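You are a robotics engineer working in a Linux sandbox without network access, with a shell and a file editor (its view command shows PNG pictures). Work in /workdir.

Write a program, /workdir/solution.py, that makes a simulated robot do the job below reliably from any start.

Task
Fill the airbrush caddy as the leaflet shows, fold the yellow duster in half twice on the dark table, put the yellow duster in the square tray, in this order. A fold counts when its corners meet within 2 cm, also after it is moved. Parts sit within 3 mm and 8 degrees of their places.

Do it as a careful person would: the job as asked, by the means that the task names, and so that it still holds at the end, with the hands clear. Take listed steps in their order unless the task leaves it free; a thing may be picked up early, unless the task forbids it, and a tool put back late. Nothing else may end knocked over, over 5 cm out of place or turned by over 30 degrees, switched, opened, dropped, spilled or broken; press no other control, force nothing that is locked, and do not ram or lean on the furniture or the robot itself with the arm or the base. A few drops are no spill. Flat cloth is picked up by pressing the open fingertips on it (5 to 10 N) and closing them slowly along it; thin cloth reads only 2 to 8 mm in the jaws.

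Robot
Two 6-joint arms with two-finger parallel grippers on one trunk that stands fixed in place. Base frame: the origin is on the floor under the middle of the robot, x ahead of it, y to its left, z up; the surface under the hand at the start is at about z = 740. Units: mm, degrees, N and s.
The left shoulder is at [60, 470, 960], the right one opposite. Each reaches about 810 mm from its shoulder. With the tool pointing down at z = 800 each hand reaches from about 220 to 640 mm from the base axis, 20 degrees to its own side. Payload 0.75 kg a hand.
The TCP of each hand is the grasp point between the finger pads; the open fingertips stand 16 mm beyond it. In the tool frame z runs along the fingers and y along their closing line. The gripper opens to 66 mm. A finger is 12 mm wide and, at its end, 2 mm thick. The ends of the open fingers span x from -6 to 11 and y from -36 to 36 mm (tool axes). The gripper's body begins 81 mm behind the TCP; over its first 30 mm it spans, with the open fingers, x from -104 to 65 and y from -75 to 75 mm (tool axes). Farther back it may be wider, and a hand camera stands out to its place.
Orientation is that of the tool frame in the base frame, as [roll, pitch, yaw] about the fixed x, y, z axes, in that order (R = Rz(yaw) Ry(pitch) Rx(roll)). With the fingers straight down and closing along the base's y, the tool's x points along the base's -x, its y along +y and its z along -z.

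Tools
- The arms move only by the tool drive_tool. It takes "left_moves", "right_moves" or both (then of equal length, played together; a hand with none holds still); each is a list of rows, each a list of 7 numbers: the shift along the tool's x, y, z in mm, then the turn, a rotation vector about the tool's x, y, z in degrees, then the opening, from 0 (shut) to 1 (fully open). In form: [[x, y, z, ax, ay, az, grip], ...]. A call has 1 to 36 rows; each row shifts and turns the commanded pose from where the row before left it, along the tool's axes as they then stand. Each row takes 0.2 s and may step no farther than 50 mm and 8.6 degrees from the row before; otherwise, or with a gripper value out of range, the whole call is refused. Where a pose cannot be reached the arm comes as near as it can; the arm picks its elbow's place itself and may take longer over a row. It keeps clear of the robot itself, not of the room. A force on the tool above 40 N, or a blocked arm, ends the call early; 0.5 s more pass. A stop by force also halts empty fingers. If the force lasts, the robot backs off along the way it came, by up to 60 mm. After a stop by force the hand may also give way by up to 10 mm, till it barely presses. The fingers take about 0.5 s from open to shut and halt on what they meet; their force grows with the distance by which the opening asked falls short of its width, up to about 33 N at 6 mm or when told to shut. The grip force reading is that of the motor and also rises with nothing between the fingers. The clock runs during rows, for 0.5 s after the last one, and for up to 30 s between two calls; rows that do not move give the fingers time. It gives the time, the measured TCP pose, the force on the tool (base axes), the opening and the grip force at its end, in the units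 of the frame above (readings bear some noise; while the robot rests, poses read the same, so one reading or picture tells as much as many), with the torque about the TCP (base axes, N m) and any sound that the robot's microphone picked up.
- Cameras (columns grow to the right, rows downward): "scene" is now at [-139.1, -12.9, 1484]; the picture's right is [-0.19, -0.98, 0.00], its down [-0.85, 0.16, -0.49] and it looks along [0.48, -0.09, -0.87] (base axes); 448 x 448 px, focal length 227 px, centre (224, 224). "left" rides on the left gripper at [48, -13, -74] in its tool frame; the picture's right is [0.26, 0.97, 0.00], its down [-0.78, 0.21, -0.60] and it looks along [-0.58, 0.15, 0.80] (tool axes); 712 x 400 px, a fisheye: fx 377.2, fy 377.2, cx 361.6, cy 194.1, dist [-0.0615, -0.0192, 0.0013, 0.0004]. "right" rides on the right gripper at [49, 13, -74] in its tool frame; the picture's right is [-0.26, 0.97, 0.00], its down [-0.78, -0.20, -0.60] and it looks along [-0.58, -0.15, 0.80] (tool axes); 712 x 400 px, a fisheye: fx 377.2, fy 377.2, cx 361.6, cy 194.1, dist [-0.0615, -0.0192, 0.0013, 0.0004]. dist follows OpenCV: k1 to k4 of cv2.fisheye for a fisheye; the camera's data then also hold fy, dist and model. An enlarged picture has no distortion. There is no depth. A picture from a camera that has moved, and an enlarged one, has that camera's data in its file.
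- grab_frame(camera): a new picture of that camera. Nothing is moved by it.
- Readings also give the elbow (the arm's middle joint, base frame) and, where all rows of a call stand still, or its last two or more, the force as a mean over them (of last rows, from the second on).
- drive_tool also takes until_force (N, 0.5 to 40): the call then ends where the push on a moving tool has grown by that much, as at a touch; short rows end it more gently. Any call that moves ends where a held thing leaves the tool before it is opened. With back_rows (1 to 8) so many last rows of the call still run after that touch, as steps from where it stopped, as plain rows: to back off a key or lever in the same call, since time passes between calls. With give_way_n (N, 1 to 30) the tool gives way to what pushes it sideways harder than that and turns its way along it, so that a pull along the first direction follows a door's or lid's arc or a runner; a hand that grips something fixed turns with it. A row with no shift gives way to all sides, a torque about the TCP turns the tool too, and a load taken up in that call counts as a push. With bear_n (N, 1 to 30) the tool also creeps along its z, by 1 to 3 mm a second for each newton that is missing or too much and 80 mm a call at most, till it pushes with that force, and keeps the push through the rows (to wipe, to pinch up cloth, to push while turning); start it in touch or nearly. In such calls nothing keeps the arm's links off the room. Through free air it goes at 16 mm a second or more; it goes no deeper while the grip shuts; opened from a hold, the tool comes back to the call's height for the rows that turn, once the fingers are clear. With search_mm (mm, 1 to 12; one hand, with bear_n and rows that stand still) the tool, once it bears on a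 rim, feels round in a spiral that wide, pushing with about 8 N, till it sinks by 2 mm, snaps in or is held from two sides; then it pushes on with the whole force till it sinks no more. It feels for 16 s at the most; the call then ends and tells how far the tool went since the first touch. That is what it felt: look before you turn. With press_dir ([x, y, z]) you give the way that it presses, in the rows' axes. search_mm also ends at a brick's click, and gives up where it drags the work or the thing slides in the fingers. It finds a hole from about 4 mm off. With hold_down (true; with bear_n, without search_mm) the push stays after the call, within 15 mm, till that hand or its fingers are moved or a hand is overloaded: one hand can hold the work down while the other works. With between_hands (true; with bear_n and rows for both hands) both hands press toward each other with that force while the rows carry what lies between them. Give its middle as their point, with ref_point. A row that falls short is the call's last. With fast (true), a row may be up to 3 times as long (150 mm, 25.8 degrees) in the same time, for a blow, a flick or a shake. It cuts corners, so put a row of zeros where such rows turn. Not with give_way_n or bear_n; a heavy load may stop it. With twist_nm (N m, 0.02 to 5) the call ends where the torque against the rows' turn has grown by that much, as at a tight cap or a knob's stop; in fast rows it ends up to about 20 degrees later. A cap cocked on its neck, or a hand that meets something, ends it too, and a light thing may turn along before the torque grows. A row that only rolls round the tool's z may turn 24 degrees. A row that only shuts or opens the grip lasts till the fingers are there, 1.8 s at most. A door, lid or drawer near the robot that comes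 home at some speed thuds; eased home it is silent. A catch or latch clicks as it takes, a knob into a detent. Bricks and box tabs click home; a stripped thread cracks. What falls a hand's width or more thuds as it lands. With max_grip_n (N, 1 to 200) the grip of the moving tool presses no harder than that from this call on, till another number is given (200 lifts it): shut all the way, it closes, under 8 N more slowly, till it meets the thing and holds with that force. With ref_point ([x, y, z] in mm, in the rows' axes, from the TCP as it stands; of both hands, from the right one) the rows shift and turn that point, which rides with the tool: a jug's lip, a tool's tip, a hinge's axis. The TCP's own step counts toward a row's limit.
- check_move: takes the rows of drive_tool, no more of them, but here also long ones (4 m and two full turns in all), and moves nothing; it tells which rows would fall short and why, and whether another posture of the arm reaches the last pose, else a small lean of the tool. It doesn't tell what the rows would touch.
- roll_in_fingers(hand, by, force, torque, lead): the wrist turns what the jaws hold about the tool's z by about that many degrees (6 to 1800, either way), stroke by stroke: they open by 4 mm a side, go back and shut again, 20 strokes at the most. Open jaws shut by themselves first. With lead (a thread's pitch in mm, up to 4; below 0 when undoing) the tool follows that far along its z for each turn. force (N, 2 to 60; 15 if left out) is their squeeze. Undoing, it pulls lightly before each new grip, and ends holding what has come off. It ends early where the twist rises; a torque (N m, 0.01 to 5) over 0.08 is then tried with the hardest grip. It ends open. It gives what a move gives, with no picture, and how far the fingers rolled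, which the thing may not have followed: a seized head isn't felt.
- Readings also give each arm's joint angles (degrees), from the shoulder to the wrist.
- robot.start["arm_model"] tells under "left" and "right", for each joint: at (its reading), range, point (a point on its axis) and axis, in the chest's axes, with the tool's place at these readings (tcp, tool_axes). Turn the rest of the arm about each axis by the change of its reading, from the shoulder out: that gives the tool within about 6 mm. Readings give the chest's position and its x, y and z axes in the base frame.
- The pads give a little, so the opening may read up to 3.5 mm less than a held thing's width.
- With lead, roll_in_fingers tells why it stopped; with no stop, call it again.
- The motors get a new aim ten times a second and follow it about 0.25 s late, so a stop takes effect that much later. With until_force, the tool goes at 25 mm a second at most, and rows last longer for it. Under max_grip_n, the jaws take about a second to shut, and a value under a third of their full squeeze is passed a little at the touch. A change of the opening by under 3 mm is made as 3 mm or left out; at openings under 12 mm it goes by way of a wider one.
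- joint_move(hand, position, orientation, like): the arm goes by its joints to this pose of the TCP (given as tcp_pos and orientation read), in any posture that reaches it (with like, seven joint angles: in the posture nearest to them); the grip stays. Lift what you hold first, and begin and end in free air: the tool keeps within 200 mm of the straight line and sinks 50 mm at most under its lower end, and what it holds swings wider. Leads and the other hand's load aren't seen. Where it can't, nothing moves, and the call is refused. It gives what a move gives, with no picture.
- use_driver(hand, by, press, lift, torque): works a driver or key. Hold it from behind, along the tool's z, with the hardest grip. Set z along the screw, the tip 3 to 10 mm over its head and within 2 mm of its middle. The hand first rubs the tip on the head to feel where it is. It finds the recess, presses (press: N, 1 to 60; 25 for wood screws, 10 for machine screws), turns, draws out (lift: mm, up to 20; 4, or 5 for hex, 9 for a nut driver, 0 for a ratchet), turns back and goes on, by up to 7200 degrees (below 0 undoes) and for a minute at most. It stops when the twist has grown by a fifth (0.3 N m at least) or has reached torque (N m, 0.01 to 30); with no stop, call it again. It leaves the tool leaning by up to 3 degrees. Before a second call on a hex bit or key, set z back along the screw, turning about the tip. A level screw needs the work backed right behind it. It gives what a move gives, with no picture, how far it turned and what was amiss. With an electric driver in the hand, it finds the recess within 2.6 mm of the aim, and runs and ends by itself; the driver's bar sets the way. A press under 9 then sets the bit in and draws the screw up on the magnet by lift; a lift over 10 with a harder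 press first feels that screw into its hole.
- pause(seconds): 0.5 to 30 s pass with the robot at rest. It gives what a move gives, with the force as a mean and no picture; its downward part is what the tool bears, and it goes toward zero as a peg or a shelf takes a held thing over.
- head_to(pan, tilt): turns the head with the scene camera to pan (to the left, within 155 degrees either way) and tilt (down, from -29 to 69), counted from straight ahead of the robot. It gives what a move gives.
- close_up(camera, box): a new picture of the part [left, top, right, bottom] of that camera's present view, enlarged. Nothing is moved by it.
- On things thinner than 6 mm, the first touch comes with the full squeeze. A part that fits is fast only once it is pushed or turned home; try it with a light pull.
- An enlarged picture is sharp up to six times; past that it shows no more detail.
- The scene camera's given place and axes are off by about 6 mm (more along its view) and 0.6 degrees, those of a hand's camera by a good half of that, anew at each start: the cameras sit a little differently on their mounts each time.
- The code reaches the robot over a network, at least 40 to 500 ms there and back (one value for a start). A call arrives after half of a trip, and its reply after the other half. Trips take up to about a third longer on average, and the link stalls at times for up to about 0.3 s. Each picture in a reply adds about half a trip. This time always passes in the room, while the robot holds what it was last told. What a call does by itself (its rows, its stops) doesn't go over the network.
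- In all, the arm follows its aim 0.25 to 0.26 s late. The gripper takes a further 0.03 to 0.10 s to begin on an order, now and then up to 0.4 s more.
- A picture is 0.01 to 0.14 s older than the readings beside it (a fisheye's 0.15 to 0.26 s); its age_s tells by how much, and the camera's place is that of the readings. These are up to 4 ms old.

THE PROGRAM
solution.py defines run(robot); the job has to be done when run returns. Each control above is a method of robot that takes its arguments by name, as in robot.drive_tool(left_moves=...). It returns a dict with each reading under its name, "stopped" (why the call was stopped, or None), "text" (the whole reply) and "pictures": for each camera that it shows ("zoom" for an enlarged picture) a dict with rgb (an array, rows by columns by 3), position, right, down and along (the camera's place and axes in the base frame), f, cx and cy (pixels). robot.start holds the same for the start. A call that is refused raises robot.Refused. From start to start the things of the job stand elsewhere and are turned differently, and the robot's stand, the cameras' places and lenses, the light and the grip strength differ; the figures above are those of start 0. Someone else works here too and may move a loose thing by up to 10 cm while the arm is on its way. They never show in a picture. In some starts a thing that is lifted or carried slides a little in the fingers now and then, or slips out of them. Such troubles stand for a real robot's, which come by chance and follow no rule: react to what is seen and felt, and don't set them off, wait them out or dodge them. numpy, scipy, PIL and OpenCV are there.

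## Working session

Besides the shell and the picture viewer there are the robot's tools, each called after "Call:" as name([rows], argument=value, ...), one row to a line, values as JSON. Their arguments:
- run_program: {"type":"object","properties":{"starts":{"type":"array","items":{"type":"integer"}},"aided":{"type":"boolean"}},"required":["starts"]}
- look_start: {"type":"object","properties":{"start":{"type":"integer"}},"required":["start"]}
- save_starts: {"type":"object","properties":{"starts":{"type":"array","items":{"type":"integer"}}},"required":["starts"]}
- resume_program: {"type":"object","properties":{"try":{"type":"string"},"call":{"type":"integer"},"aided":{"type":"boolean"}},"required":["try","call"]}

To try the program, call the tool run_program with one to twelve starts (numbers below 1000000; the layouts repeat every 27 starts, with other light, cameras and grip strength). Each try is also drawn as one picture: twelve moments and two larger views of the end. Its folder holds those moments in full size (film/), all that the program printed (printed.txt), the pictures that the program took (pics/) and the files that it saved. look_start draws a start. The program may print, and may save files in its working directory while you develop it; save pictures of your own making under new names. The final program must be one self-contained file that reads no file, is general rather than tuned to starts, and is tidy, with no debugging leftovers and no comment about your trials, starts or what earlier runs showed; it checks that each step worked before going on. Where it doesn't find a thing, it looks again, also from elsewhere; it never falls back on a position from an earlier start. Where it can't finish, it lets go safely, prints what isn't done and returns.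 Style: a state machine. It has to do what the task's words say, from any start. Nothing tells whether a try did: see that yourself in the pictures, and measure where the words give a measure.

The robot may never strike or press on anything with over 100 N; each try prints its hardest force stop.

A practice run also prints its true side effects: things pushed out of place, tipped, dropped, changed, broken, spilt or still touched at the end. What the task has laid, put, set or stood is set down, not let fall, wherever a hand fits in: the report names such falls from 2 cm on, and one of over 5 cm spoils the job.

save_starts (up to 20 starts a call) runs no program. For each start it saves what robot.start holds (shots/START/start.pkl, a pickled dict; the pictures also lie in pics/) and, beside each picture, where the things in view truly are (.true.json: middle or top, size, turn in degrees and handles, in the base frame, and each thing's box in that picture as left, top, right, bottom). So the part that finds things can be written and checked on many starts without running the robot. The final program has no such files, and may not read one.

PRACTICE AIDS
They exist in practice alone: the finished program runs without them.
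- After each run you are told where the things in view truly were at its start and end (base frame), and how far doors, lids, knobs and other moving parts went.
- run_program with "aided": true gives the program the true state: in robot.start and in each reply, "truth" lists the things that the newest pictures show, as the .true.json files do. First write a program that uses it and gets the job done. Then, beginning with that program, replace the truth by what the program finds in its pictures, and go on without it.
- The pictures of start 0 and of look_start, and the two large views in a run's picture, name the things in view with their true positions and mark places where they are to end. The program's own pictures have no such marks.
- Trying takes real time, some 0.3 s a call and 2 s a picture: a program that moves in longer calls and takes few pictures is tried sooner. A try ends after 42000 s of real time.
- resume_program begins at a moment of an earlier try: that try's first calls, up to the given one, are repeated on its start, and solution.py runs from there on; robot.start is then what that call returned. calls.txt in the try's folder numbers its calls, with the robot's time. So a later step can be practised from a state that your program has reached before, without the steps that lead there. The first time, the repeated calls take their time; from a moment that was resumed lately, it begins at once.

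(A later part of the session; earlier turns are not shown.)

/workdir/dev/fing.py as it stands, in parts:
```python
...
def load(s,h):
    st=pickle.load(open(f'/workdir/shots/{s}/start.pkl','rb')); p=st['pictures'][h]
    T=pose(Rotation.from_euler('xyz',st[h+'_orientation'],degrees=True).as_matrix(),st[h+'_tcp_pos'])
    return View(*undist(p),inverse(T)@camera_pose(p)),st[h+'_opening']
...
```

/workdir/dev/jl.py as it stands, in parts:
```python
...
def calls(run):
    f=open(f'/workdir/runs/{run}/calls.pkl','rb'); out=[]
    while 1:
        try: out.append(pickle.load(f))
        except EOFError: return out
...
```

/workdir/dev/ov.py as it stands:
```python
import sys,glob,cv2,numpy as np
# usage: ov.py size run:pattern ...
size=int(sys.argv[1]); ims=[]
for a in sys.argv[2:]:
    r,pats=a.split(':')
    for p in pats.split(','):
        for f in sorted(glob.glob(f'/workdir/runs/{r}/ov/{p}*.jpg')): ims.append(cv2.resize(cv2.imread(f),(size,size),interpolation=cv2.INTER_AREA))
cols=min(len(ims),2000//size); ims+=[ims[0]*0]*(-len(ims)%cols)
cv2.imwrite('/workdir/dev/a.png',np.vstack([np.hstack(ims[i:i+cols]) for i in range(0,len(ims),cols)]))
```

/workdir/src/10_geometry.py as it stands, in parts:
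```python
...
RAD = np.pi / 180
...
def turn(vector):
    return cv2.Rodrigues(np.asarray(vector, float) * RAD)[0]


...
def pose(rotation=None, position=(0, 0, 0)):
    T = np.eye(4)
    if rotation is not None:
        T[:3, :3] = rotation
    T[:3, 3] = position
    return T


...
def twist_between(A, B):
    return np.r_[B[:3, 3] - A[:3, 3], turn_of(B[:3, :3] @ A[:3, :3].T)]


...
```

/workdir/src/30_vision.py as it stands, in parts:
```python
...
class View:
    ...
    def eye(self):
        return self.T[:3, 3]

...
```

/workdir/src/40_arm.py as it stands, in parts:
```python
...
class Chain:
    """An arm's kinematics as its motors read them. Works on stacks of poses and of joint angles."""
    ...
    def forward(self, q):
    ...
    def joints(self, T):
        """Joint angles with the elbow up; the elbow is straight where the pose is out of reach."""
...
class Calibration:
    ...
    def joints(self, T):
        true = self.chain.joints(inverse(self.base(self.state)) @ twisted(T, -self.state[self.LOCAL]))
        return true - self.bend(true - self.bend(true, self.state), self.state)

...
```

View /workdir/dev/a.png

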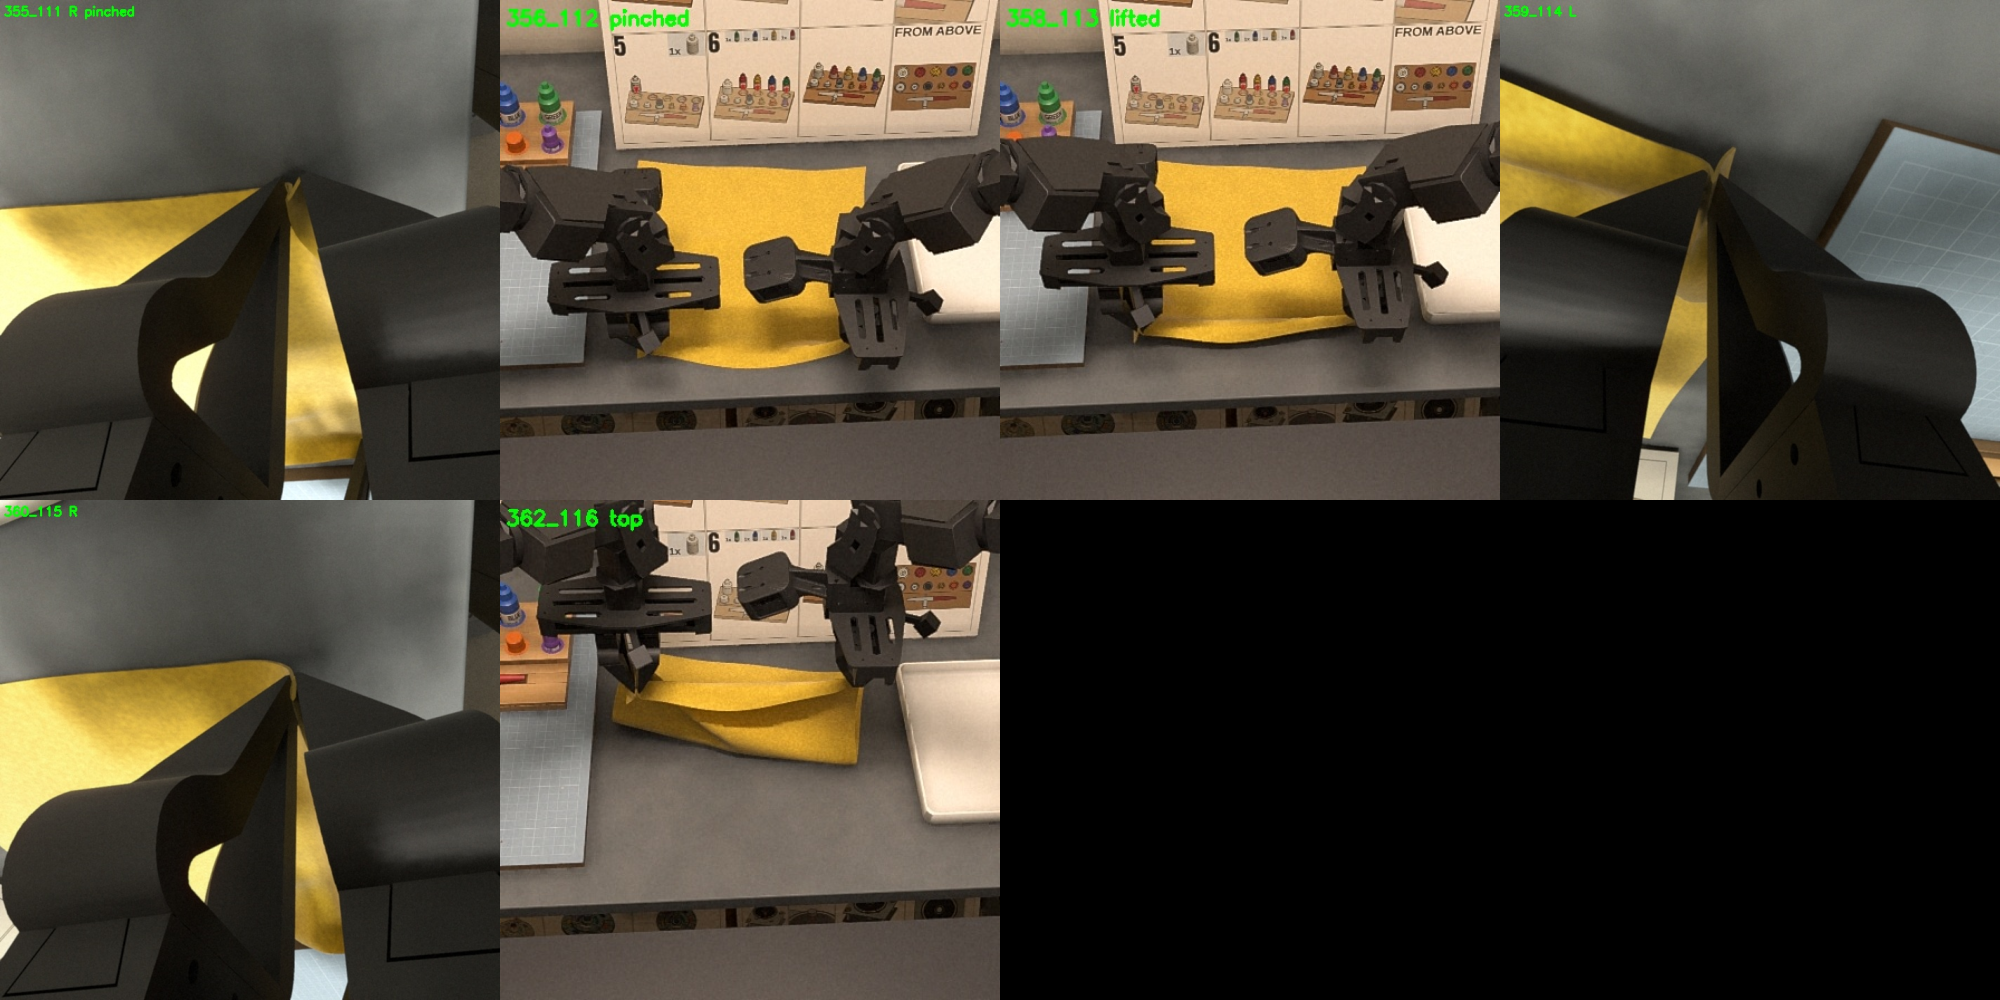

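```bash
cd /workdir && ls -la --time-style=full-iso runs/011_start12/ov | cut -c35-; ls -la --time-style=full-iso runs/011_start12 | cut -c35-; sed -n 340,362p runs/011_start12/calls.txt; cd dev; python - <<'E'
import pickle
f=open('/workdir/runs/011_start12/calls.pkl','rb'); L=[]
while True:
    try: L.append(pickle.load(f))
    except EOFError: break
for i in (347,348,353,354): print(i, L[i-316][2]['text'][:330].replace('\n',' | '))
E
```

```text
26-12-28 14:23:27.811700453 +0000 .
26-12-28 14:24:44.687703696 +0000 ..
26-12-28 14:11:56.907671312 +0000 323_101.jpg
26-12-28 14:12:20.576897426 +0000 325_102.jpg
26-12-28 14:12:38.467743592 +0000 327_103.jpg
26-12-28 14:13:27.011964804 +0000 330_104.jpg
26-12-28 14:13:32.671675351 +0000 331_105.jpg
26-12-28 14:13:51.387431468 +0000 333_106.jpg
26-12-28 14:14:09.370179281 +0000 335_107.jpg
26-12-28 14:14:26.159994640 +0000 337_108.jpg
26-12-28 14:14:41.027678234 +0000 339_109.jpg
26-12-28 14:17:04.276526953 +0000 349_110.jpg
26-12-28 14:21:44.896905019 +0000 355_111.jpg
26-12-28 14:21:50.684820288 +0000 356_112.jpg
26-12-28 14:22:27.162917500 +0000 358_113.jpg
26-12-28 14:22:33.193219303 +0000 359_114.jpg
26-12-28 14:22:39.345215303 +0000 360_115.jpg
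26-12-28 14:23:27.813815760 +0000 362_116.jpg

 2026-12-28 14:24:44.687703696 +0000 .
 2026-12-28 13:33:57.171575157 +0000 ..
 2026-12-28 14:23:27.807700453 +0000 calls.pkl
 1970-01-01 00:00:00.000000000 +0000 calls.txt
 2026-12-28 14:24:44.675703695 +0000 film
 1970-01-01 00:00:00.000000000 +0000 film.png
 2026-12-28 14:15:04.069608415 +0000 jobs
 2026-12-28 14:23:27.813815760 +0000 notes.txt
 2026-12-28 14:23:27.811700453 +0000 ov
 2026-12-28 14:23:27.803751733 +0000 pics
 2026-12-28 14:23:27.815700453 +0000 printed.txt
 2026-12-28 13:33:57.177602337 +0000 solution.py
 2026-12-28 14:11:56.909814568 +0000 survey.pkl
340 616.9 s drive_tool
341 618.2 s head_to
342 623.3 s drive_tool
343 625.0 s drive_tool
344 626.4 s drive_tool
345 627.7 s drive_tool
346 629.0 s drive_tool
347 630.7 s drive_tool
348 635.2 s drive_tool
349 635.4 s close_up
350 640.4 s drive_tool
351 642.1 s drive_tool
352 643.4 s drive_tool
353 645.1 s drive_tool
354 653.5 s drive_tool
355 653.7 s close_up
356 654.0 s close_up
357 656.2 s drive_tool
358 656.4 s close_up
359 656.7 s close_up
360 657.0 s close_up
361 660.5 s drive_tool
362 660.6 s close_up
347 time_s: 630.7 | left_tcp_pos: [306.8, 77.6, 757.9] | left_orientation: [-178.1, 1.3, 177.4] | left_wrist_force: [-3.3, 5.1, 10.1] | left_mean force: [-0.83, 0.39, 3.2] | left_wrist_torque: [0.16, 0.14, -0.02] | left_opening: 35.9 | left_grasp_force: 0.8 | left_joint angles: [57.8, 38.3, 0.0, 93.7, 0.1, 45.7, 55.1] | left_elbow: [183.9, 272.9, 115
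348 time_s: 635.2 | left_tcp_pos: [309.5, 76.2, 757.9] | left_orientation: [-177.6, 1.5, 177.5] | left_wrist_force: [-2.3, 2.0, 8.5] | left_mean force: [-2.02, 2.54, 9.05] | left_wrist_torque: [-0.01, 0.06, 0.01] | left_opening: 2.3 | left_grasp_force: 33.0 | left_joint angles: [57.6, 38.5, 0.0, 93.5, 0.2, 45.2, 54.9] | left_elbow: [185.0, 272.9, 115
353 time_s: 645.1 | left_tcp_pos: [309.7, 76.2, 757.9] | left_orientation: [-177.6, 1.5, 177.5] | left_wrist_force: [0.3, 1.1, 7.8] | left_mean force: [-1.5, 1.49, 8.78] | left_wrist_torque: [0.03, 0.01, 0.01] | left_opening: 2.3 | left_grasp_force: 33.3 | left_joint angles: [57.6, 38.5, 0.0, 93.4, 0.2, 45.3, 54.8] | left_elbow: [185.0, 272.9, 1158.0
354 time_s: 653.5 | left_tcp_pos: [309.8, 76.2, 757.9] | left_orientation: [-177.6, 1.5, 177.5] | left_wrist_force: [-1.0, 0.9, 9.6] | left_mean force: [-1.25, 1.38, 8.75] | left_wrist_torque: [-0.02, 0.03, 0.02] | left_opening: 2.3 | left_grasp_force: 32.9 | left_joint angles: [57.6, 38.5, 0.0, 93.4, 0.3, 45.3, 54.8] | left_elbow: [185.0, 272.9, 115
```

```bash
cd /workdir/dev && cat lib.py | head -30; cat > k1.py <<'E'
from lib import *
import pickle,sys
def calls(run):
    f=open(f'/workdir/runs/{run}/calls.pkl','rb')
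    while True:
        try: yield pickle.load(f)
        except EOFError: return
for run,name in (('010_start12','left'),('010_start22','left'),('010_start22','right')):
    ch=Chain(1 if name=='left' else -1); aim=None; D=[];TT=[];Q=[]
    for c,k,r in calls(run):
        if c=='joint_move' and k['hand']==name: aim=pose(Rotation.from_euler('xyz',k['orientation'],degrees=True).as_matrix(),k['position'])
        if c=='drive_tool' and name+'_moves' in k:
            if 'bear_n' in k or r['stopped']: aim=None
            if aim is None: continue
            for row in k[name+'_moves']: aim=aim@pose(turn(row[3:6]),row[:3])
            T=pose(Rotation.from_euler('xyz',r[name+'_orientation'],degrees=True).as_matrix(),r[name+'_tcp_pos']); q=ch.joints(T)
            J=np.array([twist_between(T,ch.forward(q+.01*e))/.01 for e in np.eye(6)])
            tau=J[:,:3]@np.array(r[name+'_wrist_force'])/RAD/1000+J[:,3:]@np.array(r[name+'_wrist_torque'])
            D.append(q-ch.joints(aim)); TT.append(tau); Q.append(q)
    D,TT,Q=map(np.array,(D,TT,Q)); print(run,name,len(D))
    for j in range(6):
        A=np.c_[D[:,j],np.ones(len(D))]
        if j in(1,2): A=np.c_[A,np.sin((Q[:,1]+Q[:,2])*RAD),np.sin((Q[:,1]+11)*RAD)]
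        x=np.linalg.lstsq(A,TT[:,j],rcond=None)[0]; print(' j',j+1,'K Nm/deg',x.round(3),'res',(A@x-TT[:,j]).std().round(3),'tau sd',TT[:,j].std().round(2), 'lag',np.percentile(D[:,j],[5,50,95]).round(2))
E
python k1.py
```

```text
import glob,os,sys,pickle,json
os.environ.setdefault('OPENBLAS_NUM_THREADS','1')
exec(compile(''.join(open(f).read() for f in sorted(glob.glob('/workdir/src/*.py'))),'/workdir/dev/_all.py','exec'))
np.set_printoptions(linewidth=200,suppress=True,precision=2)
def draw(view,things,others=(),k=1,box=None):
    im=cv2.resize((255*(view.rgb[:,:,::-1]/255)**.75).astype('u1'),None,fx=k,fy=k,interpolation=cv2.INTER_CUBIC)
    for t in things:
        p,tg=view.outline(t,[o for o in list(things)+list(others) if o is not t])
        for u,v in view.project(carry(t.T,p))*k-.5: cv2.circle(im,(int(u*16),int(v*16)),14,(255,0,255),-1,cv2.LINE_AA,4)
    if box is not None:
        b=(np.array(box)*k).astype(int); im=im[max(b[1],0):b[3],max(b[0],0):b[2]]
    return im
def sheet(ims,cols,size,path='/workdir/dev/a.png'):
    ims=[cv2.resize(i,size,interpolation=cv2.INTER_AREA) for i in ims]; ims+=[ims[0]*0]*(-len(ims)%cols)
    cv2.imwrite(path,np.vstack([np.hstack(ims[i:i+cols]) for i in range(0,len(ims),cols)]))
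def truth(s):
    th={}
    for c in ['scene','left','right']:
        for t in json.load(open(f'/workdir/shots/{s%27}/pics/000_{c}.true.json'))['things']: th[t['name']]=t
    return th
010_start12 left 226
 j 1 K Nm/deg [ 0.6  -0.03] res 0.334 tau sd 0.39 lag [-0.4   0.24  0.56]
 j 2 K Nm/deg [ 0.76 -2.35  2.43 -0.69] res 0.926 tau sd 1.12 lag [0.07 0.57 2.07]
 j 3 K Nm/deg [ 1.17 -1.18 -0.34  0.91] res 1.415 tau sd 1.57 lag [0.01 0.58 1.57]
 j 4 K Nm/deg [-0.   -0.01] res 0.116 tau sd 0.12 lag [-0.36 -0.08  0.23]
 j 5 K Nm/deg [0.92 0.28] res 1.121 tau sd 1.16 lag [-0.75 -0.17  0.36]
 j 6 K Nm/deg [ 0.04 -0.  ] res 0.046 tau sd 0.05 lag [-0.4   0.02  0.54]
010_start22 left 48
 j 1 K Nm/deg [0.58 0.15] res 0.266 tau sd 0.3 lag [-0.37 -0.11  0.24]
 j 2 K Nm/deg [ 0.68 -2.    1.13  0.67] res 0.78 tau sd 0.92 lag [0.2  0.48 1.94]
 j 3 K Nm/deg [ 2.08 -1.01 -1.48  1.31] res 1.234 tau sd 1.64 lag [0.08 0.59 1.53]
 j 4 K Nm/deg [-0.03  0.03] res 0.109 tau sd 0.11 lag [-0.27 -0.05  0.25]
 j 5 K Nm/deg [1.24 0.27] res 1.008 tau sd 1.07 lag [-0.54 -0.05  0.26]
 j 6 K Nm/deg [0.15 0.03] res 0.043 tau sd 0.06 lag [-0.7  -0.07  0.3 ]
010_start22 right 21
 j 1 K Nm/deg [1.35 0.42] res 0.691 tau sd 0.78 lag [-0.42 -0.29  0.24]
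 j 2 K Nm/deg [ 1.37 -0.29 -1.24 -0.41] res 1.015 tau sd 1.31 lag [0.33 0.62 2.12]
 j 3 K Nm/deg [ 0.79 -0.02 -2.03  2.03] res 1.306 tau sd 1.55 lag [-0.05  0.61  1.41]
 j 4 K Nm/deg [-0.04 -0.01] res 0.133 tau sd 0.13 lag [-0.76 -0.04  0.95]
 j 5 K Nm/deg [ 2.65 -0.1 ] res 1.07 tau sd 1.24 lag [-0.15  0.16  0.63]
 j 6 K Nm/deg [ 0.06 -0.01] res 0.055 tau sd 0.06 lag [-1.23 -0.23  0.7 ]
```

```bash
cd /workdir/dev && cat > k2.py <<'E'
from lib import *
import pickle,sys
def calls(run):
    f=open(f'/workdir/runs/{run}/calls.pkl','rb')
    while True:
        try: yield pickle.load(f)
        except EOFError: return
C=list(calls('011_start12'))
for name in ('left','right'):
    ch=Chain(1 if name=='left' else -1); aim=None
    for i,(c,k,r) in enumerate(C,316):
        if c!='drive_tool' or name+'_moves' not in k or i<345: continue
        T=pose(Rotation.from_euler('xyz',r[name+'_orientation'],degrees=True).as_matrix(),r[name+'_tcp_pos']); q=ch.joints(T)
        if aim is not None:
            for row in k[name+'_moves']: aim=aim@pose(turn(row[3:6]),row[:3])
            print(name,i,q,'lag',q-ch.joints(aim),twist_between(aim,T),r[name+'_wrist_force'])
        else: print(name,i,q,r[name+'_wrist_force'],r[name+'_wrist_torque'])
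        if 'bear_n' in k: aim=ch.forward(q)
E
python k2.py
```

```text
left 345 [57.85 37.96 93.18  0.08 47.2  55.08] [1.4, -4.5, -1.4] [0.05, 0.03, 0.03]
left 346 [57.81 37.96 93.95  0.08 46.78 55.05] [2.9, -5.7, -3.0] [0.06, 0.03, 0.05]
left 347 [57.83 38.33 93.72  0.02 45.65 55.19] [-3.3, 5.1, 10.1] [0.16, 0.14, -0.02]
left 348 [57.58 38.45 93.49  0.2  45.23 54.91] lag [-0.24  0.12 -0.23  0.18 -0.42 -0.28] [ 2.7  -1.4  -0.   -0.51 -0.18  0.09] [-2.3, 2.0, 8.5]
left 357 [56.01 37.03 91.08  0.2  51.02 53.18] lag [ 0.32  2.06  0.68 -0.01 -0.15  0.13] [ -7.87   6.91 -19.9    2.15   1.45  -0.2 ] [-1.0, -1.2, -3.8]
left 361 [46.58 42.29 63.97  0.31 73.03 43.79] lag [0.22 1.03 0.35 0.08 0.34 0.1 ] [ -4.9    1.74 -11.52   1.19   1.25  -0.1 ] [-6.4, 6.6, 0.9]
right 350 [ 54.92  29.44 103.8   -0.69  45.76 -36.6 ] [-2.6, -6.0, 1.1] [0.08, -0.06, 0.01]
right 351 [ 55.27  31.69 106.15  -1.47  41.81 -35.54] [1.0, 0.0, 2.3] [-0.07, 0.02, 0.09]
right 352 [ 55.25  31.72 105.86  -1.5   41.93 -35.54] [0.7, -1.1, -4.8] [0.03, -0.09, 0.11]
right 353 [ 55.29  32.45 105.75  -1.5   40.08 -35.57] [-2.5, -5.2, 3.5] [-0.06, 0.01, 0.05]
right 354 [ 55.37  32.81 105.06  -1.67  39.37 -35.23] lag [ 0.08  0.36 -0.7  -0.17 -0.72  0.33] [ 3.4   5.4   0.    0.82 -0.67 -0.11] [-2.5, -4.5, 9.3]
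right 357 [ 53.92  30.19 103.14  -1.25  44.72 -37.09] lag [ 0.57  1.5   1.18  0.34 -0.83 -0.05] [ -9.96  -4.74 -15.95  -1.33   1.31   0.41] [-1.2, 1.0, -3.8]
right 361 [ 43.97  34.13  78.67  -1.09  65.67 -46.99] lag [ 0.48  0.57  0.9   0.3  -0.58  0.04] [-6.31  1.11 -9.44 -0.41  0.84  0.34] [-7.4, -6.0, -0.2]
```

```bash
cd /workdir && python dev/ov.py 1000 011_start12:323 && python - <<'E'
import cv2
im=cv2.imread('/workdir/runs/011_start12/ov/323_101.jpg'); print(im.shape); cv2.imwrite('/workdir/dev/a.png',im)
E
```

```text
(896, 1344, 3)
```

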